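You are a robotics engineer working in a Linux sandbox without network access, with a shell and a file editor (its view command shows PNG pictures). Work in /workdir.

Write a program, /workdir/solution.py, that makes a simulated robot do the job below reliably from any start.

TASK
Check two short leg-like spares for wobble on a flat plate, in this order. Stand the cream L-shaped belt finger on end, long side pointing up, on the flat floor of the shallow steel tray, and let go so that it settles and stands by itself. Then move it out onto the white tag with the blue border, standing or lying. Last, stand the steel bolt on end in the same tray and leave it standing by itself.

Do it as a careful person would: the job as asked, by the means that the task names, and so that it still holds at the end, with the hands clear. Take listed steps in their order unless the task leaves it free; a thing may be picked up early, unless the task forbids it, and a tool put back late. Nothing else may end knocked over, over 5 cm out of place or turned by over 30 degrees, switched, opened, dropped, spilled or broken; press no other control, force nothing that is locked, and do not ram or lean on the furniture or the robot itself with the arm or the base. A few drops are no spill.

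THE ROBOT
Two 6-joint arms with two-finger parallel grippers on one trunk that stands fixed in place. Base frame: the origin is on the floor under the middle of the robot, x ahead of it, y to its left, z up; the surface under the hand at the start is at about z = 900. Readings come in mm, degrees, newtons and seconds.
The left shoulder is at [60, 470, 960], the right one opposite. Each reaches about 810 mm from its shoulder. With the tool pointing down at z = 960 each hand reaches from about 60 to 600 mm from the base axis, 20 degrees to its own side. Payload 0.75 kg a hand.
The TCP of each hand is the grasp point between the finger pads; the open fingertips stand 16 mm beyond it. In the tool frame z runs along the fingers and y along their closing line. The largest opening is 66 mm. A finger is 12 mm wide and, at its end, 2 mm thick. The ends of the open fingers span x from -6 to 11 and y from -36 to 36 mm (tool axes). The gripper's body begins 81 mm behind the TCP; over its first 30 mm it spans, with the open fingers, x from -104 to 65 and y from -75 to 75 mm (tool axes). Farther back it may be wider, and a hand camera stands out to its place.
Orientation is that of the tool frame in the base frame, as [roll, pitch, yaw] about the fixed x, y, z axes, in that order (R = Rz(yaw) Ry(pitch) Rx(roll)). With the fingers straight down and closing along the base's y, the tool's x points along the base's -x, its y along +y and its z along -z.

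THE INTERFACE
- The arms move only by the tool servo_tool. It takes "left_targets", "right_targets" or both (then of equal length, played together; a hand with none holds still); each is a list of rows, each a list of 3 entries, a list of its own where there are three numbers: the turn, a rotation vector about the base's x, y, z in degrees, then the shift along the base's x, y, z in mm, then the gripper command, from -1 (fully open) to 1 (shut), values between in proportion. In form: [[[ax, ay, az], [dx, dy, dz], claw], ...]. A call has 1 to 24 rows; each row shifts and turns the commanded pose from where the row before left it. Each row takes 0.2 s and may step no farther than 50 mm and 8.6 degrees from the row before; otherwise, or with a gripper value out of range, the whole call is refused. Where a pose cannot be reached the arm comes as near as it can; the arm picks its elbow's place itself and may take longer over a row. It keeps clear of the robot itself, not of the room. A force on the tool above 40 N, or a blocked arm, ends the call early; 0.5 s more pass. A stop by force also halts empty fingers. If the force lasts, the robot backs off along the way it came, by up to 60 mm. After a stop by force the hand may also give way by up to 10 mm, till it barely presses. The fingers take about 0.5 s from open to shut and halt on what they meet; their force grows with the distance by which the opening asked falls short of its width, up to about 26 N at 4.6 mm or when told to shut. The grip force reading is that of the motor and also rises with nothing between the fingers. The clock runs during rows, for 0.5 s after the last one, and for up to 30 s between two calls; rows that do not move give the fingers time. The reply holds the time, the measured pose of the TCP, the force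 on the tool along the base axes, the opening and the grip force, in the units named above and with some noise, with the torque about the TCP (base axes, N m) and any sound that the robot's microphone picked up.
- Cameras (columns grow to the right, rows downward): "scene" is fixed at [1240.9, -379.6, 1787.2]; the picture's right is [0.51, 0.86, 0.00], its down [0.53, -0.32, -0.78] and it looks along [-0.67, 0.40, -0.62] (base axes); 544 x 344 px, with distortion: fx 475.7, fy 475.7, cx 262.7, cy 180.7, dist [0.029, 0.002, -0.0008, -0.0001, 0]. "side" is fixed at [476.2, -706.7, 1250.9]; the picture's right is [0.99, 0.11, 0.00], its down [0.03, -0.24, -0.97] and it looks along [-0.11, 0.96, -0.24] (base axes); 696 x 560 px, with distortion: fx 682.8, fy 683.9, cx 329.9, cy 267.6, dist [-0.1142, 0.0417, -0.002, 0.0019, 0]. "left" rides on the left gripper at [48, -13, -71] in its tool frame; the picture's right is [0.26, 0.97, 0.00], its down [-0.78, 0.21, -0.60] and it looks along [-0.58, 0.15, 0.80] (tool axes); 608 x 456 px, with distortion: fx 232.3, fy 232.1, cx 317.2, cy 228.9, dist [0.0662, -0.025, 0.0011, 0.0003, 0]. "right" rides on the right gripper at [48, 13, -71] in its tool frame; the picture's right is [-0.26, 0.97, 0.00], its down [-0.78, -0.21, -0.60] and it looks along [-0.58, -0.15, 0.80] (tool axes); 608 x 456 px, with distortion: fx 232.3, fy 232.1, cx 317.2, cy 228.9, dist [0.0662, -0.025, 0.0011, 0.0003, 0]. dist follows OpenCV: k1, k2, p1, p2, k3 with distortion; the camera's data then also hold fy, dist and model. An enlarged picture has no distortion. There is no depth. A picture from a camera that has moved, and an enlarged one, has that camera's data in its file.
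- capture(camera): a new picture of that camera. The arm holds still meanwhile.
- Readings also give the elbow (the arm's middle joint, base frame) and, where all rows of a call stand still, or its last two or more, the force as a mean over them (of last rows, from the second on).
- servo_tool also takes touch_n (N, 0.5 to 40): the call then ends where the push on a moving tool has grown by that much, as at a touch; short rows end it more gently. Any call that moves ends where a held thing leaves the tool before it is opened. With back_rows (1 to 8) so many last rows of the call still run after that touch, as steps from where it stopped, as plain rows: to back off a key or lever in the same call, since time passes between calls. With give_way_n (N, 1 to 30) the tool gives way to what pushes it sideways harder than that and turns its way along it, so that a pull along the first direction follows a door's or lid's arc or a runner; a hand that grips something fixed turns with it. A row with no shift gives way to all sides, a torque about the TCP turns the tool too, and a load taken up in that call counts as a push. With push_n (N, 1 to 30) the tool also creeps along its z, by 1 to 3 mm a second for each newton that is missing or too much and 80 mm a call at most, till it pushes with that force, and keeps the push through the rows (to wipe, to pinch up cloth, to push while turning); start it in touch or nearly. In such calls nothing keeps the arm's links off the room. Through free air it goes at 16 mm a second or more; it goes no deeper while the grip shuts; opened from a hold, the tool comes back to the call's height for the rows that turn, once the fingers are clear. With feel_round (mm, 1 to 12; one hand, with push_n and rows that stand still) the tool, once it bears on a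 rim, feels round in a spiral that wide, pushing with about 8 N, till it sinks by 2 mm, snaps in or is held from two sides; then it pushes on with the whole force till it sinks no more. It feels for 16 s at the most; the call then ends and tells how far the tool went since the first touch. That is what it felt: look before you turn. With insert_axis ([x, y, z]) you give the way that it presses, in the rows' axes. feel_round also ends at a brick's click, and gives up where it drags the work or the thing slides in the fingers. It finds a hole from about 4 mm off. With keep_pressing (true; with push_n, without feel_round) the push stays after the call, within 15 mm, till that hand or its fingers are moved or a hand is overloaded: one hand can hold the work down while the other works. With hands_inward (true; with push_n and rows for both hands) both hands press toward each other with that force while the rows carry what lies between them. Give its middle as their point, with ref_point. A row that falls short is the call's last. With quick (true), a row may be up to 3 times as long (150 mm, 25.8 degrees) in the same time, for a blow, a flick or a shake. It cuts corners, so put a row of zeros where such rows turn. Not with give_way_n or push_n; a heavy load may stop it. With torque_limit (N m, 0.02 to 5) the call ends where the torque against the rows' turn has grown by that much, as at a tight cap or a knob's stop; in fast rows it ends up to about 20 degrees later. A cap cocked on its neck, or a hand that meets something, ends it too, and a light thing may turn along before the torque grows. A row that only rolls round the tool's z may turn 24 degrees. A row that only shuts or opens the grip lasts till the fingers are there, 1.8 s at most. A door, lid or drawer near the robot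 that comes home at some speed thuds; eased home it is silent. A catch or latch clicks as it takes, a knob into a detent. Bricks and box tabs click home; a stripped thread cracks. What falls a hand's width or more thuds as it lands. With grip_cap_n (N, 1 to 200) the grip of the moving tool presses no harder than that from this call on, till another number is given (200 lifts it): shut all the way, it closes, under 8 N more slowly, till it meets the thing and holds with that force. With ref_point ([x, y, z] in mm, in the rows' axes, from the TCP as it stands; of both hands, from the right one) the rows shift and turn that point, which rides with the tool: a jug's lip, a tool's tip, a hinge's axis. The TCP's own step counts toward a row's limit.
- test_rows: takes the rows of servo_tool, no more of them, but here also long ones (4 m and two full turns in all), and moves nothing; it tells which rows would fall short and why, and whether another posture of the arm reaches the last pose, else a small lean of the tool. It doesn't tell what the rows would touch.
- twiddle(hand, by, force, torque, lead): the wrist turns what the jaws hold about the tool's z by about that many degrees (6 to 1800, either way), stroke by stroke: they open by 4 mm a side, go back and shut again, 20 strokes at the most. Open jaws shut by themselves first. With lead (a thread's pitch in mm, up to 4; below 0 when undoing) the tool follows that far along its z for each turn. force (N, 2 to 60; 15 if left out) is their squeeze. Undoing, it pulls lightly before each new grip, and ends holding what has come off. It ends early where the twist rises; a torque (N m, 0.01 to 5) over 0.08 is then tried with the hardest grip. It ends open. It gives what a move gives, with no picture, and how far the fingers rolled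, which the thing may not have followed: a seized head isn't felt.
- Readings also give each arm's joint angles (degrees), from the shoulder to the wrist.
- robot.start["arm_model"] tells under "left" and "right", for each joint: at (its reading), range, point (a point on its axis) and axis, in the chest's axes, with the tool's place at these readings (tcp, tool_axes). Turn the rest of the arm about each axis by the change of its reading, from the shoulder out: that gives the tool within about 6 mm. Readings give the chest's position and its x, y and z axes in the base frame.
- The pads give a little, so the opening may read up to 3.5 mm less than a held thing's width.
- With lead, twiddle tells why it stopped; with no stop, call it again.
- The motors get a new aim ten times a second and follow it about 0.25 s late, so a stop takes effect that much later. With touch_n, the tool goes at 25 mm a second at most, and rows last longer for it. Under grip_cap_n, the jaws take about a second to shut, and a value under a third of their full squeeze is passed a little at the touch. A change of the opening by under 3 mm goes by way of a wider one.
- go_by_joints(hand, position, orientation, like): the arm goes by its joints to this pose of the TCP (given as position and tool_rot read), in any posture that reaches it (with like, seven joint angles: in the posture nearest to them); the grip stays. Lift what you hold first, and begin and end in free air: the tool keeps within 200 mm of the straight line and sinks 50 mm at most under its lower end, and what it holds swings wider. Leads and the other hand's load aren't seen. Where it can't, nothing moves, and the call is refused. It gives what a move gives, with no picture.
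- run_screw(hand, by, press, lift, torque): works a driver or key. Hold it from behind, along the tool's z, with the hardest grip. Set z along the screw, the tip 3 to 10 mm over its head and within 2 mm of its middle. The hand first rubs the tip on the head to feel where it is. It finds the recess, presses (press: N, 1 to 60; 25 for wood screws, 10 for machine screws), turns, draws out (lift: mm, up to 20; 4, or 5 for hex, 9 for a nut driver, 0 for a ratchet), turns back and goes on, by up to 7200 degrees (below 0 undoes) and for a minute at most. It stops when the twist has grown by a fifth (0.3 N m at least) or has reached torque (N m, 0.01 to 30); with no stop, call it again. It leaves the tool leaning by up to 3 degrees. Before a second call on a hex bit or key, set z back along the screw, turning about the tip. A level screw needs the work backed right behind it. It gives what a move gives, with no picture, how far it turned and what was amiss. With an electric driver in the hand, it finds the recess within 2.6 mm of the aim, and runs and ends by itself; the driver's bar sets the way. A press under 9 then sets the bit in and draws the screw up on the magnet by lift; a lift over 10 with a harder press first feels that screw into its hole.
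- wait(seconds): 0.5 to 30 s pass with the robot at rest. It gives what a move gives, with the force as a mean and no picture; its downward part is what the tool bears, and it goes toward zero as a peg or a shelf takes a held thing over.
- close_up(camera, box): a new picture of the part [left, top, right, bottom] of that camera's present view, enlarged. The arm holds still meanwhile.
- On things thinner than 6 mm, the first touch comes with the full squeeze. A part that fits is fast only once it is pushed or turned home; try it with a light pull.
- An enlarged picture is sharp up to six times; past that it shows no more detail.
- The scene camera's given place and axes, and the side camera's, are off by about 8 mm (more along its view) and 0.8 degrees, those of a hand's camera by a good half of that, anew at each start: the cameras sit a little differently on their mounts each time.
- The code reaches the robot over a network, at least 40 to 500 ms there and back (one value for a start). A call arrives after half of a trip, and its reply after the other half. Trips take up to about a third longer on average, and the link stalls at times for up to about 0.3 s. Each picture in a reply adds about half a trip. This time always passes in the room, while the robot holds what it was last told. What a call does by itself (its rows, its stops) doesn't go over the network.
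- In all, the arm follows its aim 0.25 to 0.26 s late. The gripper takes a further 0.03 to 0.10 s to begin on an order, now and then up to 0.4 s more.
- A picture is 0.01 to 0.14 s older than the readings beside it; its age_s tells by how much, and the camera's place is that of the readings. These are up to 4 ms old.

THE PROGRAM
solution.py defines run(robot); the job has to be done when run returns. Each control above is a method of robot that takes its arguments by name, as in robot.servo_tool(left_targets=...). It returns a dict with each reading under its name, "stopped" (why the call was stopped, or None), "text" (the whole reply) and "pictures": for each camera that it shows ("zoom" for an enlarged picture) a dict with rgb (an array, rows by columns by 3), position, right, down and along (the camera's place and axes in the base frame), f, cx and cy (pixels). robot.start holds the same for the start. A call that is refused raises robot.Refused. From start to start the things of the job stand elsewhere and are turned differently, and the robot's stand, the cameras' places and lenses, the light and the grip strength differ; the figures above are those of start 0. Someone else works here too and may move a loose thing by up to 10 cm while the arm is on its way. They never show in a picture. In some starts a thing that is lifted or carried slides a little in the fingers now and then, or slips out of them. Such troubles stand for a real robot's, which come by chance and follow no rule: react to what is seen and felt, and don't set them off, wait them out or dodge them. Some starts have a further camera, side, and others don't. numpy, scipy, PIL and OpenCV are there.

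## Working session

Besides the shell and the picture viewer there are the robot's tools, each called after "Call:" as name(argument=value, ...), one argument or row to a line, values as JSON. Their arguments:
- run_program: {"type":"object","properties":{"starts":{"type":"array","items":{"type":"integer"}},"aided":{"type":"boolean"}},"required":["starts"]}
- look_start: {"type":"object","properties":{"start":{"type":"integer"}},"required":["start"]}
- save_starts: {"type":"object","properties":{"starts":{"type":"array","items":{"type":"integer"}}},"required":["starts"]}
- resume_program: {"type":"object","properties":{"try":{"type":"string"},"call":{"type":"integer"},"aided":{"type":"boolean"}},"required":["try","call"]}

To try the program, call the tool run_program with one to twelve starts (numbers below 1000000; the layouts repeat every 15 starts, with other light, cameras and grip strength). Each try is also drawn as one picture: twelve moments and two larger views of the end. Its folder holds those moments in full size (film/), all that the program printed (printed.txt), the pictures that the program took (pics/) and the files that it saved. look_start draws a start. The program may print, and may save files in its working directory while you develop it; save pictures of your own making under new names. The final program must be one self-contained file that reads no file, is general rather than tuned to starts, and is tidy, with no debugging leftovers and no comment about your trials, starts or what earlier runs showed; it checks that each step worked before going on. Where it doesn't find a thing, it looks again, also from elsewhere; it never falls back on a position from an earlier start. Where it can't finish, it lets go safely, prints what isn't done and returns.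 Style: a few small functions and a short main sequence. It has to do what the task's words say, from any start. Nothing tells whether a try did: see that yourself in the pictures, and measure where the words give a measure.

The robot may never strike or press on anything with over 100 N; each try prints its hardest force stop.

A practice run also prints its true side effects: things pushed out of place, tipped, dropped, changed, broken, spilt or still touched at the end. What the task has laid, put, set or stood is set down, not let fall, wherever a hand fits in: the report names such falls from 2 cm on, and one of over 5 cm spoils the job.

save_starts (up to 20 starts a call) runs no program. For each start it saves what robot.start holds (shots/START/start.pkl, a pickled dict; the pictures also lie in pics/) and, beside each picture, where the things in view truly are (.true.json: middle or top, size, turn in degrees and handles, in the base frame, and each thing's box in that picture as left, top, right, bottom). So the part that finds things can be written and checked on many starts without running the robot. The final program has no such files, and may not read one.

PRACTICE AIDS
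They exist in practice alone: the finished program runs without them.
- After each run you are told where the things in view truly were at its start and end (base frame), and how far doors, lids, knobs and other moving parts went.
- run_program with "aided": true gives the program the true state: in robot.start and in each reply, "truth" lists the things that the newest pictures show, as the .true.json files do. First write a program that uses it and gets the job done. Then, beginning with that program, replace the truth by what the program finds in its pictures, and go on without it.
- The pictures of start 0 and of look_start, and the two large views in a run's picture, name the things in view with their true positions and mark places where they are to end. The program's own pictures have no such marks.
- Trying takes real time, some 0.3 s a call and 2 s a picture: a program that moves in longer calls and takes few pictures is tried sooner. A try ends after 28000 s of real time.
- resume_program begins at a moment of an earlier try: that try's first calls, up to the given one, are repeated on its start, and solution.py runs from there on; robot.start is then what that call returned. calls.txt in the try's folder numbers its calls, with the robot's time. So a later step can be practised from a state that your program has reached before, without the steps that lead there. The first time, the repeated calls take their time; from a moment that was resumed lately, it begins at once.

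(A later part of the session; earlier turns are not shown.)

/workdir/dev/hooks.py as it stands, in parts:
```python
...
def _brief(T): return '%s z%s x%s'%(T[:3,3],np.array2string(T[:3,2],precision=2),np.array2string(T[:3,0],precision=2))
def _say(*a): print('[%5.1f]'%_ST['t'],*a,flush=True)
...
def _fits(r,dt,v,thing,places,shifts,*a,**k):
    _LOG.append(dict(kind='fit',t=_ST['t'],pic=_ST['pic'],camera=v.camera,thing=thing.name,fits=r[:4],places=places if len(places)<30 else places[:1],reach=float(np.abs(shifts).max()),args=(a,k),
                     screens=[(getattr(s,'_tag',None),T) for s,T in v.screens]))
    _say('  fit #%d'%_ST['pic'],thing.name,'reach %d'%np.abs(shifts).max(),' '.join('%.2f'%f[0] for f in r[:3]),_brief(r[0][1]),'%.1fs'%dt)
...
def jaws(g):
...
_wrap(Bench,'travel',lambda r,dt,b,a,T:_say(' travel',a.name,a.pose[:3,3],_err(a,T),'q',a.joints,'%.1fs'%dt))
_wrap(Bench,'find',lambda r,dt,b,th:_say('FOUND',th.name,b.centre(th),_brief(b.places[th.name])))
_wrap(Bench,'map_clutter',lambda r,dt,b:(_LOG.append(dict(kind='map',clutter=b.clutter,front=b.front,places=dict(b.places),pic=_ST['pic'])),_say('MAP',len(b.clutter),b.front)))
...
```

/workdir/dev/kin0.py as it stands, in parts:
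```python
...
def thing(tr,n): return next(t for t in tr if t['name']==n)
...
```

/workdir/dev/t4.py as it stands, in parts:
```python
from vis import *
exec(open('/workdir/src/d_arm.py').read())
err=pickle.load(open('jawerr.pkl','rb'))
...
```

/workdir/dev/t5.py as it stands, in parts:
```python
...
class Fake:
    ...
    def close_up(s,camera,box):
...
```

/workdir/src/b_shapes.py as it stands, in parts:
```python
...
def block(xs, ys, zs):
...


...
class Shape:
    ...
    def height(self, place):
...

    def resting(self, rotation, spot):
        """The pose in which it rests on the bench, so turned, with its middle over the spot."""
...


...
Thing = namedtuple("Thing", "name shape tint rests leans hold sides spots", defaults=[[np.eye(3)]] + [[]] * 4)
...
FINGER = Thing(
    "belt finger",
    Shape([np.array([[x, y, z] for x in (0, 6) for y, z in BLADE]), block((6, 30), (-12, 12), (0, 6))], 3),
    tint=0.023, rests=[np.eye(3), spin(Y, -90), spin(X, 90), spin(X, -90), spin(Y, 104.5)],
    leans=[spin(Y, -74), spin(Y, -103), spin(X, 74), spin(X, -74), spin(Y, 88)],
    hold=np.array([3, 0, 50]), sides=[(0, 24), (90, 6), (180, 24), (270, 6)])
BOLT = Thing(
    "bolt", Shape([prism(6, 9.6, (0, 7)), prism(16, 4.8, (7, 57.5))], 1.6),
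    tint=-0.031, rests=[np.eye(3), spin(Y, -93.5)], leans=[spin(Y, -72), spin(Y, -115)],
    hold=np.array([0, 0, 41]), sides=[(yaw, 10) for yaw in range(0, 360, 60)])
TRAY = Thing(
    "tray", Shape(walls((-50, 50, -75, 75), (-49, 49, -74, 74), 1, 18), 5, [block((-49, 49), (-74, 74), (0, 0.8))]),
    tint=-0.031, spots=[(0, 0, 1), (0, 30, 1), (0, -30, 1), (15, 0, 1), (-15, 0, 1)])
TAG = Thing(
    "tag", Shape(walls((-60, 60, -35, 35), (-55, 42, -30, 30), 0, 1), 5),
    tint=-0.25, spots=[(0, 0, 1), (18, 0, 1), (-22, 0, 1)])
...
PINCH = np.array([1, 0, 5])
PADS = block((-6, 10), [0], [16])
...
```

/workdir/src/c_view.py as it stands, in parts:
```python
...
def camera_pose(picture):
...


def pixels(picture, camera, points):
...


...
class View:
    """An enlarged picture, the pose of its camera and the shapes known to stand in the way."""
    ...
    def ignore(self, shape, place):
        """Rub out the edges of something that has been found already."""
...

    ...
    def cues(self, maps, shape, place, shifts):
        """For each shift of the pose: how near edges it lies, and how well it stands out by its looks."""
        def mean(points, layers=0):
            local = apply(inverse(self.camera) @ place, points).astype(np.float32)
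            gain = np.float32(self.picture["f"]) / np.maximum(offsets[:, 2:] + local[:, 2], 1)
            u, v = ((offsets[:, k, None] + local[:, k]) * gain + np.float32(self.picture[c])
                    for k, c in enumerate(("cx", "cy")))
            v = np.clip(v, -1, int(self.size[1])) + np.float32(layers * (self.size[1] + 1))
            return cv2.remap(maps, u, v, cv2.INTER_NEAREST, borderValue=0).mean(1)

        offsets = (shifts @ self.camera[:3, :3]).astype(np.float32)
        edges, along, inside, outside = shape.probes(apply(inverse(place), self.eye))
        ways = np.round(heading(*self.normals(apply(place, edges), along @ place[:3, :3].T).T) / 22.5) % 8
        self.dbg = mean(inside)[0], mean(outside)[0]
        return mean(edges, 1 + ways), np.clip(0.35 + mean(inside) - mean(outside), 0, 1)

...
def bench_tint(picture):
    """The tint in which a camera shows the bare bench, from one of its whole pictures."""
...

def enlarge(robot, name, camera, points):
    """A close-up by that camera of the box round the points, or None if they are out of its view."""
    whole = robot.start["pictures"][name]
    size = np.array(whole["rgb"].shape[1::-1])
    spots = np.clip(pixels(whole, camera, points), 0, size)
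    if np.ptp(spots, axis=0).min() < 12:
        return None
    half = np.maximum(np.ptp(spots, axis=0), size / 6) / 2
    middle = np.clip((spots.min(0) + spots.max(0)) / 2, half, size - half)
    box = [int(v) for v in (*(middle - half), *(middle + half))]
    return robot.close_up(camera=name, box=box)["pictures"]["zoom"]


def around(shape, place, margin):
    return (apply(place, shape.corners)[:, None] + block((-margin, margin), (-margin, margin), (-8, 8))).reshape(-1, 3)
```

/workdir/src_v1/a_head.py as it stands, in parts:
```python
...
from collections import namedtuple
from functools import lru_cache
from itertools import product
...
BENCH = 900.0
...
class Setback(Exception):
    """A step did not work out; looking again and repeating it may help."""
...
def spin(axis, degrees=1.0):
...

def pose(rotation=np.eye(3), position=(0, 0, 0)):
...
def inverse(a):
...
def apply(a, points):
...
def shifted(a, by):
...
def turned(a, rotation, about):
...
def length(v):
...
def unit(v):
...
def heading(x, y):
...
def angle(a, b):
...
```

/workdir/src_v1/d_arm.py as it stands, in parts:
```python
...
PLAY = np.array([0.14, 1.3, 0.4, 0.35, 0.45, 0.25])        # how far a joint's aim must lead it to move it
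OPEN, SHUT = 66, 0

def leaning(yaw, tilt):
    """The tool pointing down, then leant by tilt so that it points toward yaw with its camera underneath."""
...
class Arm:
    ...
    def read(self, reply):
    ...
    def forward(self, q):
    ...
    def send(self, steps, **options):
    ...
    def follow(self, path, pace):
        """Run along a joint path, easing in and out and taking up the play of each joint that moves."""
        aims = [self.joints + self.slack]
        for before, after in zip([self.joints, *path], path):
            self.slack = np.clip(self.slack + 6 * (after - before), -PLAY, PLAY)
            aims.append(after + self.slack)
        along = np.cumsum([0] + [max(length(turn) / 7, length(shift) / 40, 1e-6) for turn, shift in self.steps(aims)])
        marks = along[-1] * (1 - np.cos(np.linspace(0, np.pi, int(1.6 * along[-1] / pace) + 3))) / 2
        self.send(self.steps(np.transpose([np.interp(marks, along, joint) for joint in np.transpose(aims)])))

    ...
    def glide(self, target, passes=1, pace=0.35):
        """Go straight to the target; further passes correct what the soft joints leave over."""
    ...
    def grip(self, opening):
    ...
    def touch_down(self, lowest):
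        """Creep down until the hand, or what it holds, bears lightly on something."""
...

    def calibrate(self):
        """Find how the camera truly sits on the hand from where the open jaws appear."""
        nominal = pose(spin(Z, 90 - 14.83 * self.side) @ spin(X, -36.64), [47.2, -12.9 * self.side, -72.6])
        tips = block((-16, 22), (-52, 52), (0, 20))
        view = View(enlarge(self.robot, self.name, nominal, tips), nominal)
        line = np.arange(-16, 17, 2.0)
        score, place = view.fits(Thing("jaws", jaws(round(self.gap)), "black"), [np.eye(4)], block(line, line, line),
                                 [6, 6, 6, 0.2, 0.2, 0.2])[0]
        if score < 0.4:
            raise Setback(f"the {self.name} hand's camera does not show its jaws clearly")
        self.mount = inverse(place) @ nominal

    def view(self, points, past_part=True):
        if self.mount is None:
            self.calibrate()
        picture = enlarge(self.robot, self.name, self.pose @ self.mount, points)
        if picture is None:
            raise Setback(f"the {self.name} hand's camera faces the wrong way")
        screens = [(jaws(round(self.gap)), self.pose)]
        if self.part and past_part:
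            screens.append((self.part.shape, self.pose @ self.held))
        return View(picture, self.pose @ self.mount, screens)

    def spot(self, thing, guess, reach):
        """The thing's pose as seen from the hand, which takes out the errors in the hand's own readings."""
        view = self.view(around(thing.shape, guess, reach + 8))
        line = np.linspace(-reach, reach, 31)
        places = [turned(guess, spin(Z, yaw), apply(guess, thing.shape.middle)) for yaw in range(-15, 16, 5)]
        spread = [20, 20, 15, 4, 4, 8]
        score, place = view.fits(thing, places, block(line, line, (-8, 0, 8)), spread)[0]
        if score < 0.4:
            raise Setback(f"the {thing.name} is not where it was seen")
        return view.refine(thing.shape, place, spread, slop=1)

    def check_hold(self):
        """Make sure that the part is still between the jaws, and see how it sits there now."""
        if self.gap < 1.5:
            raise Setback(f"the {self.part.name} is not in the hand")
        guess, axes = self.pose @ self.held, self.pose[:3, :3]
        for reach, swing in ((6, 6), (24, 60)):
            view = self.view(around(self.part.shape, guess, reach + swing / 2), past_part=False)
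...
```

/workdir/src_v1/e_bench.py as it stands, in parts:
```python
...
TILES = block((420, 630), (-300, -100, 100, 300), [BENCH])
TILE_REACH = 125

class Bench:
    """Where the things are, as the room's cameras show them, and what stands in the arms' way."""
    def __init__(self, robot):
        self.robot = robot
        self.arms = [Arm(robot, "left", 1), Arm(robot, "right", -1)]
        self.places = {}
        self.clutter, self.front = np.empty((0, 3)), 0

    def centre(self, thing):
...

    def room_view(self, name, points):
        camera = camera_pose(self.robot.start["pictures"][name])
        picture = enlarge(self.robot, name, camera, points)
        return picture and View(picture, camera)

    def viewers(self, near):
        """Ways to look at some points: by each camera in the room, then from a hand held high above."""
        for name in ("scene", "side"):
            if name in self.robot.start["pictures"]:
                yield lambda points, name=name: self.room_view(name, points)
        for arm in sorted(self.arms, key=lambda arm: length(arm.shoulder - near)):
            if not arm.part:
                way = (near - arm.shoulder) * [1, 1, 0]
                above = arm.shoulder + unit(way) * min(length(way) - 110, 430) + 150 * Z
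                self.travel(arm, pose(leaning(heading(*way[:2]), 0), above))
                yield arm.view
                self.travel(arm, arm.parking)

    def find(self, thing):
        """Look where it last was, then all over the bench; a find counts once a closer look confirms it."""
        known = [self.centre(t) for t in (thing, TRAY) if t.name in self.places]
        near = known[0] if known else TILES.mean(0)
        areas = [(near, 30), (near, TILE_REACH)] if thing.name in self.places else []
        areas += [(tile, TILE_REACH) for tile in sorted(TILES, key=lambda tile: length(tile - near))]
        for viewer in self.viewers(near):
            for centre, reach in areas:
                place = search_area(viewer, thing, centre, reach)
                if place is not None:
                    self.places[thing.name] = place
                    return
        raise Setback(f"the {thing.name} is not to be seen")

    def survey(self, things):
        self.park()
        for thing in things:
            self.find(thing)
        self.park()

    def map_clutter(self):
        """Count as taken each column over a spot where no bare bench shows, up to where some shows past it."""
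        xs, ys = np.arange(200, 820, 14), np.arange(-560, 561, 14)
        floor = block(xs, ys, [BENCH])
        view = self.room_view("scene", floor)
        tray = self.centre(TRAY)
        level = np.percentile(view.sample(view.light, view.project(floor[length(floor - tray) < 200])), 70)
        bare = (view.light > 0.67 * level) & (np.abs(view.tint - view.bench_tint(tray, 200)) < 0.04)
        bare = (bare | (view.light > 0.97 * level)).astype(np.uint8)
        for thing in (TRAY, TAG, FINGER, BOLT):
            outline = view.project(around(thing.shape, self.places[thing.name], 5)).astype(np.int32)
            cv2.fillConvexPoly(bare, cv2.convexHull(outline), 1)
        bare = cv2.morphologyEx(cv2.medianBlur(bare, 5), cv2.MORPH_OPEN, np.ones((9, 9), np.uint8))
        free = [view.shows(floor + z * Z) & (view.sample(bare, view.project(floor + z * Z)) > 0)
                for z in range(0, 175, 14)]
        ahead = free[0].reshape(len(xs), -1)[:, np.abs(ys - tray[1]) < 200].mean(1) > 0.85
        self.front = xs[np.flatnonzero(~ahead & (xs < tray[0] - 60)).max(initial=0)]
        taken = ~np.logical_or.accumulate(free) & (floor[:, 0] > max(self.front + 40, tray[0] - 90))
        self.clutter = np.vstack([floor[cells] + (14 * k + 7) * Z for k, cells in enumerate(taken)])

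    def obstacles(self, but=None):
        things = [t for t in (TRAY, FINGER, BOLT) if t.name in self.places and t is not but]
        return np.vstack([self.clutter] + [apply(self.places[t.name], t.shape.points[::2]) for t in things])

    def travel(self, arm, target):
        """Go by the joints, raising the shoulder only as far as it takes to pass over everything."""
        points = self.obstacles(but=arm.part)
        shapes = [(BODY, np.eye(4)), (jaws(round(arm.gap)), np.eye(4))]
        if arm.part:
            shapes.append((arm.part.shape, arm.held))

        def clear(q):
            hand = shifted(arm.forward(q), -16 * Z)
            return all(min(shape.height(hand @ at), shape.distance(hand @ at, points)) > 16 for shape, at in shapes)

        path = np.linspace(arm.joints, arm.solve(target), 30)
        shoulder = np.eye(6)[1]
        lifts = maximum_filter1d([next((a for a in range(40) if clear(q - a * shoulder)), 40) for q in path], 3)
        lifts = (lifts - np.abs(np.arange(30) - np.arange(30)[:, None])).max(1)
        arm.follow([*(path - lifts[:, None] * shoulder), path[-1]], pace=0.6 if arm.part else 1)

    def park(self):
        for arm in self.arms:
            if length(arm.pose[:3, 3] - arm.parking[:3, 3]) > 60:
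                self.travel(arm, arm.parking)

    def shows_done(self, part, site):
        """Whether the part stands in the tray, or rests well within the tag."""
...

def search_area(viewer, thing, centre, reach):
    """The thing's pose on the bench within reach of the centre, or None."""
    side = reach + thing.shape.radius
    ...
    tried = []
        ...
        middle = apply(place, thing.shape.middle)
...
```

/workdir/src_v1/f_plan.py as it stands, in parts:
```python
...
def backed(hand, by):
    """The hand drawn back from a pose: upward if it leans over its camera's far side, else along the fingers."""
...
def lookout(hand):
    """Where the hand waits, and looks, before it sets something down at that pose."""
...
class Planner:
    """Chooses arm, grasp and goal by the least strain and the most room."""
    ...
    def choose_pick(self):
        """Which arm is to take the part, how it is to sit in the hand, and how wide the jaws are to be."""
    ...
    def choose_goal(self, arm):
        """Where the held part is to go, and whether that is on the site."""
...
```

```bash
cd /workdir && python3 - <<'EOF'
s=open('src/c_view.py').read()
old=s[s.index('def enlarge('):s.index('def around(')]
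new='''def look(robot, name, camera, points, screens=()):
    """A close-up by that camera of the box round the points, or None if they are out of its view."""
    whole = robot.start["pictures"][name]
    size = np.array(whole["rgb"].shape[1::-1])
    spots = np.clip(pixels(whole, camera, points), 0, size)
    if np.ptp(spots, axis=0).min() < 12:
        return None
    half = np.maximum(np.ptp(spots, axis=0), size / 6) / 2
    middle = np.clip((spots.min(0) + spots.max(0)) / 2, half, size - half)
    reply = robot.close_up(camera=name, box=[int(v) for v in (*(middle - half), *(middle + half))])
    return View(reply["pictures"]["zoom"], camera, bench_tint(whole), screens)


'''
s=s.replace(old,new)
s=s.replace("        self.dbg = mean(inside)[0], mean(outside)[0]\n","")
open('src/c_view.py','w').write(s)

s=open('src/d_arm.py').read()
s=s.replace('''OPEN, SHUT = 66, 0''','''SAG = 0.003                                                 # how far the shoulder gives for each mm of reach
OPEN, SHUT = 66, 0''')
s=s.replace('''        aims = [self.joints + self.slack]
        for before, after in zip([self.joints, *path], path):
            self.slack = np.clip(self.slack + 6 * (after - before), -PLAY, PLAY)
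            aims.append(after + self.slack)
''','''        aims = []
        for before, after in zip([self.joints, self.joints, *path], [self.joints, *path]):
            self.slack = np.clip(self.slack + 6 * (after - before), -PLAY, PLAY)
            reach = length((self.forward(after)[:3, 3] - self.shoulder)[:2])
            aims.append(after + self.slack - SAG * reach * SHOULDER)
''').replace("taking up the play of each joint that moves","making up for the joints' play and sag")
s=s.replace("OPEN, SHUT = 66, 0","SHOULDER = np.eye(6)[1]\nOPEN, SHUT = 66, 0")
old=s[s.index('    def calibrate('):]
new='''    def calibrate(self):
        """Find how the camera truly sits on the hand from where the open jaws appear."""
        nominal = pose(spin(Z, 90 - 14.83 * self.side) @ spin(X, -36.64), [47.2, -12.9 * self.side, -72.6])
        view = look(self.robot, self.name, nominal, block((-16, 22), (-52, 52), (0, 20)))
        line = np.arange(-16, 17, 2.0)
        score, place = view.fits(Thing("jaws", jaws(round(self.gap)), None), [np.eye(4)], block(line, line, line),
                                 [6, 6, 6, 0.2, 0.2, 0.2])[0]
        if score < SEEN:
            raise Setback(f"the {self.name} hand's camera does not show its jaws clearly")
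        self.mount = inverse(place) @ nominal

    def view(self, points, past_part=True):
        if self.mount is None:
            self.calibrate()
        screens = [(jaws(round(self.gap)), self.pose)]
        if self.part and past_part:
            screens.append((self.part.shape, self.pose @ self.held))
        return look(self.robot, self.name, self.pose @ self.mount, points, screens)

    def spot(self, thing, guess, reach):
        """The thing's pose as seen from the hand, which takes out the errors in the hand's own readings."""
        view = self.view(around(thing.shape, guess, reach + 8))
        line = np.linspace(-reach, reach, 31)
        places = [turned(guess, spin(Z, yaw), apply(guess, thing.shape.middle)) for yaw in range(-15, 16, 5)]
        fits = view and view.fits(thing, places, block(line, line, (-8, 0, 8)), [20, 20, 15, 4, 4, 8])
        if not fits or fits[0][0] < SEEN:
            raise Setback(f"the {thing.name} is not where it was seen")
        return fits[0][1]

    def check_hold(self):
        """Make sure that the part is still between the jaws, and see how it sits there now."""
        guess, axes = self.pose @ self.held, self.pose[:3, :3]
        for reach, swing in ((6, 6), (24, 60)) if self.gap > EMPTY else ():
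            view = self.view(around(self.part.shape, guess, reach + swing / 2), past_part=False)
            line = np.arange(-reach, reach + 1, 2.0)
            places = [turned(guess, spin(axes[:, 1], a), apply(self.pose, PINCH)) for a in range(-swing, swing + 1, 6)]
            score, place = view.fits(self.part, places, block(line, [0], line) @ axes.T, [8, 1.5, 8, 2, 8, 2], axes)[0]
            if score > SEEN:
                self.held = inverse(self.pose) @ place
                return
        raise Setback(f"the {self.part.name} is not seen in the hand")


'''
s=s.replace(old,new).replace("OPEN, SHUT = 66, 0","OPEN, SHUT, EMPTY = 66, 0, 1.5\nSEEN = 0.38                                                 # the least score of a fit near a good guess")
open('src/d_arm.py','w').write(s)

s=open('src/e_bench.py').read()
old=s[s.index('    def room_view('):s.index('    def map_clutter(')]
new='''    def room_view(self, name, points):
        return look(self.robot, name, camera_pose(self.robot.start["pictures"][name]), points)

    def viewers(self, near):
        """Ways to look at some points: by each camera in the room, then from a hand held high above."""
        for name in ("scene", "side"):
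            if name in self.robot.start["pictures"]:
                yield partial(self.room_view, name)
        for arm in sorted(self.arms, key=lambda arm: length(arm.shoulder - near)):
            if not any(other.part for other in self.arms):
                way = (near - arm.shoulder) * [1, 1, 0]
                above = arm.shoulder + unit(way) * min(length(way) - 110, 430) + 150 * Z
                self.travel(arm, pose(leaning(heading(*way[:2]), 0), above))
                yield arm.view
                self.travel(arm, arm.parking)

    def last_seen(self, thing):
        return next((self.centre(t) for t in (thing, TRAY) if t.name in self.places), TILES.mean(0))

    def search(self, viewer, thing, centre, reach):
        """Note the thing's pose if it is within reach of the centre; a find in a wide view needs a closer look."""
        side, top = reach + thing.shape.radius, thing.shape.corners.max()
        view = viewer(centre * [1, 1, 0] + block((-side, side), (-side, side), (BENCH, BENCH + top)))
        if view is None:
            return False
        for site in (TRAY, TAG):
            if site.name in self.places and not thing.spots:
                view.ignore(site.shape, self.places[site.name])
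        fits = view.search(thing, centre, reach)
        if reach == WIDE:
            first, *others = [apply(place, thing.shape.middle) for _, place in fits]
            hints = [first] + [m for m in others if length(m - first) > NEAR][:1]
            return fits[0][0] > 0.25 and any(self.search(viewer, thing, hint, NEAR) for hint in hints)
        score, place = fits[0]
        if score > FOUND:
            ray = apply(place, thing.shape.middle) - view.eye
            self.places[thing.name] = shifted(place, -ray * thing.shape.height(place) / ray[2])
        return score > FOUND

    def find(self, viewer, thing):
        """Look where the thing last was, then all over the bench."""
        near = self.last_seen(thing)
        areas = [(near, NEAR), (near, WIDE)] if thing.name in self.places else []
        areas += [(tile, WIDE) for tile in sorted(TILES, key=lambda tile: length(tile - near))]
        return any(self.search(viewer, thing, *area) for area in areas)

    def survey(self, things):
        """Find the things with the hands out of the way, all by one camera if that can be."""
        self.park()
        missing = {thing.name for thing in things}
        for viewer in self.viewers(self.last_seen(things[-1])):
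            missing -= {thing.name for thing in things if self.find(viewer, thing)}
            if not missing:
                return self.park()
        raise Setback(f"the {' and the '.join(missing)} cannot be seen")

'''
s=s.replace(old,new)
s=s.replace("TILE_REACH = 125","NEAR, WIDE = 30, 125        # how far round a place a close and a wide search reach\nFOUND = 0.45                # the least score of a find")
s=s.replace("np.abs(view.tint - view.bench_tint(tray, 200))","np.abs(view.tint)")
s=s.replace("        shoulder = np.eye(6)[1]\n","").replace("a * shoulder","a * SHOULDER").replace("lifts[:, None] * shoulder","lifts[:, None] * SHOULDER")
s=s.replace("            if length(arm.pose[:3, 3] - arm.parking[:3, 3]) > 60:","            if not arm.part and length(arm.pose[:3, 3] - arm.parking[:3, 3]) > 60:")
s=s[:s.index('def search_area(')]
open('src/e_bench.py','w').write(s)
s=open('src/a_head.py').read().replace("import lru_cache","import lru_cache, partial"); open('src/a_head.py','w').write(s)
EOF
cat > src/g_steps.py <<'EOF'
# ---------------------------------------------------------------- the steps

HEEL_FIRST = pose(spin(Y, -1.5))        # a part dropped back from its toe could rock over its heel
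STEPS = [(FINGER, TRAY), (FINGER, TAG), (BOLT, TRAY)]


def pick_up(bench, part, site):
    arm, held, opening = Planner(bench, part, site).choose_pick()
    place, grasp = bench.places[part.name], inverse(held)
    arm.opening = OPEN
    bench.travel(arm, backed(place @ grasp, 75))
    arm.glide(backed(place @ grasp, 75))
    first = arm.spot(part, place, 45)
    guess = shifted(place, apply(first, part.hold) - apply(place, part.hold))
    arm.glide(backed(guess @ grasp, 35))
    hand = arm.spot(part, guess, 12) @ grasp
    if apply(place @ grasp, PADS)[:, 2].min() < BENCH + 3:
        arm.opening = opening
        arm.glide(shifted(hand, 10 * Z), passes=2)
        arm.touch_down(hand[2, 3] - 15)
    else:
        arm.glide(hand, passes=2)
    held = inverse(arm.pose) @ hand @ held
    arm.part, arm.held = part, shifted(held, -Y * apply(held, part.hold)[1])
    arm.grip(SHUT)
    arm.glide(shifted(arm.pose, 32 * Z))
    arm.check_hold()
    return arm


def set_down(bench, arm, site):
    """Stand the held part on the site, or, if it is held wrongly for that, lay it down for a new grip."""
    goal, on_site = Planner(bench, arm.part, site).choose_goal(arm)
    bench.travel(arm, lookout(goal @ inverse(arm.held)))
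    arm.glide(lookout(goal @ inverse(arm.held)))
    arm.check_hold()
    bench.places[arm.part.name] = goal
    if on_site:
        try:
            goal = arm.spot(site, bench.places[site.name], 50) @ inverse(bench.places[site.name]) @ goal @ HEEL_FIRST
        except Setback:
            arm.glide(shifted(arm.pose, 100 * Z))
            bench.survey([site])
            raise
    arm.glide(shifted(goal @ inverse(arm.held), 32 * Z))
    arm.check_hold()
    arm.glide(shifted(goal @ inverse(arm.held), 10 * Z), passes=3)
    arm.touch_down((goal @ inverse(arm.held))[2, 3] - 20)
    arm.check_hold()
    if on_site and angle((arm.pose @ arm.held)[:3, 2], goal[:3, 2]) > 5:
        raise Setback(f"the {arm.part.name} is not upright in the hand")
    let_go(arm)


def let_go(arm):
    gap, arm.part = arm.gap, None
    for more in (4, 24):
        arm.grip(min(gap + more, OPEN))
    arm.glide(backed(arm.pose, 75))
    arm.opening = OPEN


def recover(bench, arm, keep):
    """Lift the hand clear after a setback. What it holds is lowered and let go, unless it is seen and to be kept."""
    arm.send(np.zeros((3, 2, 3)))
    if arm.part:
        part = arm.part
        if arm.gap > EMPTY and keep:
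            with suppress(Setback):
                arm.glide(shifted(arm.pose, max(25 - part.shape.height(arm.pose @ arm.held), 0) * Z))
                return arm.check_hold()
        bench.places[part.name] = part.shape.resting(np.eye(3), apply(arm.pose, PINCH))
        if arm.gap > EMPTY:
            arm.touch_down(BENCH - 20)
        let_go(arm)
    elif arm.pose[2, 3] < BENCH + 80:
        arm.glide(backed(arm.pose, 50))


def achieve(bench, part, site):
    """Look, and move the part, until the cameras show it where it belongs with the hands away."""
    for tries_left in reversed(range(12)):
        try:
            arm = next((arm for arm in bench.arms if arm.part), None)
            if arm is None:
                if bench.clutter is None:
                    bench.map_clutter()
                bench.survey([site, part])
                if bench.shows_done(part, site):
                    return True
            if tries_left:
                set_down(bench, arm or pick_up(bench, part, site), site)
        except (Setback, bench.robot.Refused) as setback:
            print(f"Setback: {setback}.")
            for arm in bench.arms:
                with suppress(Setback, bench.robot.Refused):
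                    recover(bench, arm, keep=tries_left > 2)
    return False


def run(robot):
    bench = Bench(robot)
    for number, (part, site) in enumerate(STEPS + STEPS[1:]):       # the second round sees that it all still holds
        if not achieve(bench, part, site):
            with suppress(Setback, robot.Refused):
                bench.park()
            for part, site in STEPS[number:] or [(part, site)]:
                print(f"Not done: putting the {part.name} on the {site.name}.")
            return
    print("Done.")
EOF
python3 - <<'EOF'
s=open('/workdir/src/a_head.py').read().replace("from functools","from contextlib import suppress\nfrom functools"); open('/workdir/src/a_head.py','w').write(s)
s=open('/workdir/src/e_bench.py').read()
s=s.replace("self.clutter, self.front = np.empty((0, 3)), 0","self.clutter = self.front = None")
s=s.replace('''        xs, ys = np.arange(200, 820, 14)''','''        self.survey([TRAY, TAG, FINGER, BOLT])
        xs, ys = np.arange(200, 820, 14)''')
s=s.replace("return np.vstack([self.clutter] + [","return np.vstack([np.empty((0, 3)) if self.clutter is None else self.clutter]\n                         + [")
open('/workdir/src/e_bench.py','w').write(s)
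s=open('/workdir/dev/hooks.py').read()
s=s.replace("lambda r,dt,b,th:_say('FOUND',th.name,b.centre(th),_brief(b.places[th.name]))","lambda r,dt,b,v,th:_say('FOUND',th.name,b.centre(th),_brief(b.places[th.name])) if r else _say('MISSING',th.name)")
s=s.replace("reach=float(np.abs(shifts).max()),","reach=float(np.abs(shifts).max()),shifts=shifts if len(places)<30 else None,")
open('/workdir/dev/hooks.py','w').write(s)
EOF
./build.sh
```

```text
959 solution.py
```

Call:
run_program(
  starts=[0,2],
  aided=true,
)

```text
start 0: the program ran to its end; ended at 386 s after 198 calls; force stops 0; side effects: none; picture: runs/011_start0/film.png
truly, at the start (base frame, mm): spare belt finger middle [412.0, -31.0, 915.0], turned 0.0 degrees; weighing tray inside top [440.0, 100.0, 901.0], turned 0.0 degrees; batch tag middle [674.0, 196.0, 901.0], turned 49.0 degrees; bolt middle [420.0, 250.0, 909.0], turned 0.0 degrees; marker pen middle [380.0, -230.0, 909.0], turned 0.0 degrees; weighing tray middle [440.0, 100.0, 909.0], turned 0.0 degrees; plate group middle [625.0, 330.0, 983.0], turned 0.0 degrees; gauge jaw middle [610.0, -194.0, 952.0], slid to 0.0 (shut 27.0, open 0.0); plate group middle [625.0, 405.0, 983.0], turned 0.0 degrees; plate group middle [625.0, 480.0, 983.0], turned 0.0 degrees; setting block middle [570.0, -355.0, 950.0], turned 0.0 degrees
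truly, at the end (base frame, mm): spare belt finger middle [677.0, 196.0, 950.0], turned -92.0 degrees; weighing tray inside top [440.0, 100.0, 901.0], turned 0.0 degrees; batch tag middle [674.0, 196.0, 901.0], turned 49.0 degrees; bolt middle [440.0, 97.0, 929.0], turned -166.0 degrees; bench scale tare button middle [552.0, -601.0, 956.0], slid to -0.0 (shut 0.0, open 2.0); marker pen middle [380.0, -230.0, 909.0], turned 0.0 degrees
truly, parts that move: gauge jaw slides from 27 (shut) to 0 (open) mm: 0 at the start, 0 to 0 on the way, 0 at the end; test button slides from 0 (shut) to 4 (open) mm: -0 at the start, -0 to -0 on the way, -0 at the end; tester power switch turns from 0 (shut) to 60 (open) degrees: 0 at the start, 0 to 0 on the way, 0 at the end; top bench drawer slides from 0 (shut) to 380 (open) mm: 0 at the start, 0 to 0 on the way, 0 at the end; middle bench drawer slides from 0 (shut) to 380 (open) mm: 0 at the start, 0 to 0 on the way, 0 at the end; bench scale tare button slides from 0 (shut) to 2 (open) mm: -0 at the start, -0 to -0 on the way, -0 at the end
0.01]
[336.7]   fit #259 belt finger reach 30 0.59 0.59 0.59 [708.2 189.9 898.3] z[-0.01 -0.    1.  ] x[-1.    0.04 -0.01] 1.5s
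[336.7] FOUND belt finger [694.1 189.1 949.1] [709.5 188.5 900.3] z[-0.01 -0.    1.  ] x[-1.    0.04 -0.01]
[336.7]   fit #261 tray reach 30 0.84 0.84 0.84 [452.8  97.4 889.9] z[-0.   -0.01  1.  ] x[ 1. -0.  0.] 0.8s
[336.7] FOUND tray [462.4  91.5 909.7] [462.4  91.6 900.7] z[-0.   -0.01  1.  ] x[ 1. -0.  0.]
[336.7]   fit #263 bolt reach 30 0.43 0.43 0.43 [461.2  91.2 899. ] z[ 0.02 -0.01  1.  ] x[-1.   -0.    0.02] 1.0s
[336.7]   fit #265 bolt reach 125 0.46 0.46 0.46 [461.2  90.8 899.4] z[ 0.02 -0.01  1.  ] x[0.46 0.89 0.  ] 1.2s
[336.7]   fit #267 bolt reach 30 0.43 0.43 0.43 [462.3  90.5 900.2] z[ 0.02 -0.01  1.  ] x[0.48 0.87 0.  ] 1.0s
[336.7]   fit #269 bolt reach 125 0.45 0.45 0.45 [462.2  90.  900.7] z[ 0.02 -0.01  1.  ] x[ 0.44  0.9  -0.  ] 1.0s
[336.7]   fit #271 bolt reach 30 0.43 0.43 0.43 [462.   90.6 899.9] z[ 0.02 -0.01  1.  ] x[0.48 0.87 0.  ] 0.9s
[336.7]   fit #273 bolt reach 125 0.13 0.13 0.13 [643.4 147.4 909.8] z[ 0.65  0.76 -0.02] x[0.01 0.02 1.  ] 1.4s
[336.7]   fit #275 bolt reach 125 0.11 0.11 0.11 [ 547.2 -190.7  898.6] z[0.02 0.02 1.  ] x[-0.97 -0.25  0.02] 1.4s
[336.7]   fit #277 bolt reach 125 0.13 0.13 0.12 [487.9 404.  907.7] z[ 0.91  0.42 -0.06] x[0.06 0.02 1.  ] 1.4s
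[336.7]   fit #279 bolt reach 125 0.26 0.25 0.25 [ 702.9 -124.9  908.6] z[-0.16 -0.99 -0.06] x[-0.01 -0.05  1.  ] 1.4s
[336.7]   fit #281 bolt reach 30 0.32 0.32 0.31 [ 700.7 -179.6  908.3] z[-0.12  0.99 -0.06] x[0.   0.06 1.  ] 0.9s
[336.7]   fit #283 bolt reach 30 0.22 0.21 0.21 [ 566.5 -183.4  913.5] z[0.23 0.92 0.3 ] x[-0.07 -0.3   0.95] 0.9s
[336.7]   fit #285 bolt reach 125 0.17 0.17 0.17 [591.5 314.  907.6] z[-0.82  0.57 -0.06] x[-0.05  0.04  1.  ] 1.2s
[336.7]   fit #287 bolt reach 125 0.19 0.19 0.19 [ 336.3 -234.4  908.2] z[ 1.   -0.05 -0.06] x[0.06 0.   1.  ] 1.5s
[336.7]   fit #289 bolt reach 125 0.21 0.21 0.21 [ 696.7 -210.8  904.6] z[-0.11  0.99 -0.06] x[0.01 0.06 1.  ] 1.1s
[336.7] MISSING bolt
[336.7]   fit #291 tray reach 30 0.76 0.76 0.76 [438.3 102.8 896. ] z[-0.01  0.01  1.  ] x[-1.   -0.   -0.01] 1.2s
[336.7] FOUND tray [438.8  91.8 909.8] [438.8  91.7 900.8] z[-0.01  0.01  1.  ] x[-1.   -0.   -0.01]
[336.7]   fit #293 bolt reach 30 0.63 0.63 0.63 [439.6 105.4 895.2] z[-0.01 -0.    1.  ] x[0.53 0.85 0.01] 0.8s
[336.7] FOUND bolt [440.   93.3 928.8] [440.1  93.4 900.1] z[-0.01 -0.    1.  ] x[0.53 0.85 0.01]
Done.

start 2: the program ran to its end; ended at 380 s after 214 calls; force stops 5, the hardest at 40 N; side effects: none; picture: runs/011_start2/film.png
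truly, at the start (base frame, mm): spare belt finger middle [412.0, -231.0, 915.0], turned 0.0 degrees; weighing tray inside top [440.0, -100.0, 901.0], turned 0.0 degrees; batch tag middle [652.0, -144.0, 901.0], turned 42.0 degrees; bolt middle [420.0, 50.0, 909.0], turned 0.0 degrees; marker pen middle [380.0, -430.0, 909.0], turned 0.0 degrees; weighing tray middle [440.0, -100.0, 909.0], turned 0.0 degrees; gauge jaw middle [610.0, -394.0, 952.0], slid to 0.0 (shut 27.0, open 0.0); setting block middle [570.0, -555.0, 950.0], turned 0.0 degrees; plate group middle [625.0, 130.0, 983.0], turned 0.0 degrees; plate group middle [625.0, 205.0, 983.0], turned 0.0 degrees; plate group middle [625.0, 280.0, 983.0], turned 0.0 degrees; test button middle [720.0, -500.0, 950.0], slid to -0.0 (shut 0.0, open 4.0)
truly, at the end (base frame, mm): spare belt finger middle [656.0, -141.0, 950.0], turned -70.0 degrees; weighing tray inside top [440.0, -100.0, 901.0], turned 0.0 degrees; batch tag middle [652.0, -144.0, 901.0], turned 42.0 degrees; bolt middle [514.0, 43.0, 909.0], turned -2.0 degrees; marker pen middle [380.0, -430.0, 909.0], turned 0.0 degrees; rubber stamp middle [542.0, 630.0, 939.0], turned 90.0 degrees; setting block middle [570.0, -555.0, 950.0], turned 0.0 degrees
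truly, parts that move: gauge jaw slides from 27 (shut) to 0 (open) mm: 0 at the start, 0 to 0 on the way, 0 at the end; test button slides from 0 (shut) to 4 (open) mm: -0 at the start, -0 to -0 on the way, -0 at the end; tester power switch turns from 0 (shut) to 60 (open) degrees: 0 at the start, 0 to 0 on the way, 0 at the end; front test probe slides from 0 (shut) to 3 (open) mm: -0 at the start, -0 to -0 on the way, -0 at the end; probe arm turns from 0 (shut) to 100 (open) degrees: 100 at the start, 100 to 100 on the way, 100 at the end; top bench drawer slides from 0 (shut) to 380 (open) mm: 0 at the start, 0 to 0 on the way, 0 at the end; middle bench drawer slides from 0 (shut) to 380 (open) mm: 0 at the start, 0 to 0 on the way, 0 at the end
o take the bolt.
[329.9]   fit #264 tray reach 30 0.84 0.84 0.84 [ 433.  -113.8  907.2] z[0.01 0.01 1.  ] x[-1.   -0.01  0.01] 1.2s
[329.9] FOUND tray [ 427.2 -113.7  910.3] [ 427.1 -113.8  901.3] z[0.01 0.01 1.  ] x[-1.   -0.01  0.01]
[329.9]   fit #266 bolt reach 30 0.77 0.77 0.77 [476.2  26.9 911. ] z[ 1.    0.02 -0.07] x[ 0.07 -0.01  1.  ] 0.8s
[329.9] FOUND bolt [503.1  28.  906.8] [474.4  27.4 908.9] z[ 1.    0.02 -0.07] x[ 0.07 -0.01  1.  ]
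[329.9] PICK bolt left pitch 120 hand [510.2  28.  918.8] z[ 0.44  0.02 -0.9 ] x[-0.9  -0.01 -0.44] 1.2s
[341.7]  travel left [482.8  30.7 985.2] err [ 5.3  4.  -1.1] [0.  0.  0.4] q [-52.8  46.6  35.3  21.2  83.3 -53.9] 0.1s
[343.1]  glide [476.2  28.1 984.2] err [-1.3  1.4 -2.1] [0.6 0.5 0.1]
[343.1]   fit #271 bolt reach 45 0.64 0.64 0.62 [480.8  45.9 914.2] z[ 0.99  0.01 -0.13] x[ 0.13 -0.03  0.99] 0.5s
[343.1]  spot bolt moved [ 6.2 18.1  3.5] [ 1.2  3.6 -0.8]
[345.8]  glide [500.7  44.  955.1] err [-0.3 -1.4  2.1] [-0.6  0.1 -0.5]
[345.8]   fit #274 bolt reach 12 0.61 0.61 0.61 [482.2  46.3 914.6] z[ 0.99  0.   -0.12] x[ 0.12 -0.03  0.99] 0.8s
[345.8]  spot bolt moved [1.5 0.5 1.8] [ 0.9  2.5 -1. ]
[348.7]  glide [517.3  47.6 931.9] err [-1.   1.5 -1.1] [0.2 0.3 0.5]
[354.7]  touch [518.6  46.3 917.9] above lowest 9.9
[355.7]  grip 0 gap 8.4 [518.1  43.2 917.8]
[357.3]  glide [514.5  47.7 929.9] err [ -3.6   4.5 -19.9] [ 1.8  2.1 -0.2]
[357.3]   fit #282 bolt reach 7 0.37 0.36 0.35 [479.6  49.8 930.1] z[ 0.99  0.01 -0.15] x[ 0.15 -0.05  0.99] 0.5s
[357.3]   fit #284 bolt reach 31 0.35 0.30 0.30 [479.5  49.3 930.5] z[ 0.99  0.04 -0.15] x[ 0.15 -0.04  0.99] 0.8s
Setback: the bolt is not seen in the hand.
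[364.2]  touch [516.1  46.9 917.9] above lowest 37.9
[365.6]  grip 12 gap 12.2 [516.1  47.4 918. ]
[367.0]  grip 32 gap 32.0 [516.6  48.  918.6]
[370.2]  glide [484.1  45.4 982. ] err [-4.1  0.1 -6. ] [ 0.4  0.8 -0.1]
[379.1]  travel left [ 198.5  555.2 1150.6] err [-1.5 -4.8  0.6] [ 0.1 -0.4 -0.1] q [ 31.7 -34.1 102.9  -0.1 110.8  11.8] 0.1s
[379.1]   fit #295 tray reach 30 0.84 0.84 0.84 [ 433.  -113.8  907.2] z[0.01 0.01 1.  ] x[ 1.    0.01 -0.01] 0.7s
[379.1] FOUND tray [ 427.2 -113.7  910.3] [ 427.1 -113.8  901.3] z[0.01 0.01 1.  ] x[ 1.    0.01 -0.01]
[379.1]   fit #297 bolt reach 30 0.80 0.80 0.80 [474.4  31.5 911.2] z[ 1.    0.   -0.07] x[ 0.07 -0.    1.  ] 1.0s
[379.1] FOUND bolt [500.9  32.1 906.8] [472.2  32.  908.8] z[ 1.    0.   -0.07] x[ 0.07 -0.    1.  ]
Not done: putting the bolt on the tray.
```

```bash
cd /workdir && grep -n -E "PICK|GOAL|Setback|Not|stopped|held|touch|MAP|SOUND" runs/011_start2/printed.txt | cut -c1-190 | head -70
```

```text
22:[ 10.0] MAP 11858 242
27:[ 10.0] PICK belt finger right pitch 66 hand [ 398.4 -238.7  917. ] z[-0.01 -0.44 -0.9 ] x[ 0.04 -0.9   0.44] 0.4s
37:[ 49.2]  touch [ 412.2 -218.3  916.1] above lowest 15.2
41:[ 52.2]  held [ 2.2  0.2 14.3] pitch 67.2 side -0.3 gap 22.8
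42:[ 52.2] GOAL True [ 442.  -113.8  901. ] z[0. 0. 1.] x[-1.  0.  0.] cost 0.8 0.2s
46:[ 67.2]  held [ 2.4  0.2 14.1] pitch 66.9 side -0.3 gap 22.8
51:[ 71.2]  held [ 2.4  0.2 14.1] pitch 67.3 side -0.4 gap 22.8
53:[ 77.2]  touch [435.8 -89.1 958.4] above lowest 19.8
55:[ 77.2]  held [ 2.4  0.2 14.1] pitch 67.0 side -0.4 gap 22.8
68:[ 90.8] PICK belt finger right pitch 48 hand [ 435.  -108.3  954.2] z[ 0.74 -0.04 -0.67] x[-0.67  0.02 -0.74] 0.5s
80:[111.8]  held [3.3 0.1 6.1] pitch 48.2 side 0.2 gap 22.8
81:[111.8] GOAL True [ 655.9 -150.9  901. ] z[0. 0. 1.] x[-0.94 -0.34  0.  ] cost 0.0 0.0s
85:[116.6]  held [3.4 0.1 6.2] pitch 48.6 side 0.0 gap 22.8
90:[120.4]  held [ 1.3 -0.2  6.8] pitch 48.8 side 0.1 gap 22.8
91:Setback: the right arm was stopped: stopped in row 6 (right hand): the force on the tool passed its limit at 40 N (the readings are from after the stop); the commanded pose is now the mea
94:[124.8]  held [3.4 0.  6.4] pitch 48.5 side 0.0 gap 22.8
95:[124.8] GOAL True [ 655.9 -150.9  901. ] z[0. 0. 1.] x[-0.94 -0.34  0.  ] cost 0.0 0.0s
96:Setback: the right arm was stopped: stopped in row 5 (right hand): the force on the tool passed its limit at 40 N (the readings are from after the stop); the commanded pose is now the mea
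99:[130.6]  held [ 0.9 -0.2  6.4] pitch 50.0 side -0.2 gap 22.8
100:[130.6] GOAL True [ 656.5 -153.4  901. ] z[0. 0. 1.] x[-0.98 -0.17  0.  ] cost 0.1 0.0s
101:Setback: the right arm was stopped: stopped in row 6 (right hand): the force on the tool passed its limit at 40 N (the readings are from after the stop); the commanded pose is now the me
104:[135.3]  held [ 1.1 -0.2  6.6] pitch 49.4 side -0.1 gap 22.8
105:[135.3] GOAL True [ 656.5 -153.4  901. ] z[0. 0. 1.] x[-0.98 -0.17  0.  ] cost 0.1 0.0s
106:Setback: the right arm was stopped: stopped in row 5 (right hand): the force on the tool passed its limit at 40 N (the readings are from after the stop); the commanded pose is now the me
109:[140.9]  held [ 1.2 -0.1  6.2] pitch 48.6 side -0.1 gap 22.8
110:[140.9] GOAL True [ 655.9 -150.9  901. ] z[0. 0. 1.] x[-0.94 -0.34  0.  ] cost 0.0 0.0s
111:Setback: the right arm was stopped: stopped in row 5 (right hand): the force on the tool passed its limit at 40 N (the readings are from after the stop); the commanded pose is now the me
114:[146.4]  held [ 1.3 -0.1  6.4] pitch 48.6 side -0.1 gap 22.8
115:[146.4] GOAL True [ 655.9 -150.9  901. ] z[0. 0. 1.] x[-0.94 -0.34  0.  ] cost 0.0 0.1s
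119:[151.2]  held [3.3 0.  6.3] pitch 48.9 side -0.2 gap 22.8
124:[155.0]  held [3.3 0.  6.4] pitch 48.6 side -0.3 gap 22.8
126:[163.1]  touch [ 660.5 -133.5  962.2] above lowest 16.1
128:[163.1]  held [ 1.3 -0.1  6.2] pitch 51.0 side -0.5 gap 22.8
141:[176.7] PICK bolt left pitch 120 hand [411.9  38.8 918.8] z[ 0.44  0.01 -0.9 ] x[-0.9  -0.03 -0.44] 1.9s
145:Setback: the left hand's camera does not show its jaws clearly.
151:[200.6] PICK bolt left pitch 120 hand [411.9  38.7 918.8] z[ 0.44  0.01 -0.9 ] x[-0.9  -0.02 -0.44] 2.0s
155:Setback: the left hand's camera does not show its jaws clearly.
161:[222.6] PICK bolt left pitch 120 hand [411.9  38.8 918.8] z[ 0.44  0.01 -0.9 ] x[-0.9  -0.03 -0.44] 2.1s
165:Setback: the left hand's camera does not show its jaws clearly.
171:[244.8] PICK bolt left pitch 120 hand [411.8  38.7 918.8] z[ 0.44  0.02 -0.9 ] x[-0.9  -0.02 -0.44] 2.1s
175:Setback: the left hand's camera does not show its jaws clearly.
181:[267.0] PICK bolt left pitch 120 hand [411.9  38.8 918.8] z[ 0.44  0.01 -0.9 ] x[-0.9  -0.03 -0.44] 2.9s
189:Setback: the bolt is not where it was seen.
198:Setback: there is no safe way to take the bolt.
203:Setback: there is no safe way to take the bolt.
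208:Setback: there is no safe way to take the bolt.
213:Setback: there is no safe way to take the bolt.
218:Setback: there is no safe way to take the bolt.
223:[329.9] PICK bolt left pitch 120 hand [510.2  28.  918.8] z[ 0.44  0.02 -0.9 ] x[-0.9  -0.01 -0.44] 1.2s
232:[354.7]  touch [518.6  46.3 917.9] above lowest 9.9
237:Setback: the bolt is not seen in the hand.
238:[364.2]  touch [516.1  46.9 917.9] above lowest 37.9
247:Not done: putting the bolt on the tray.
```

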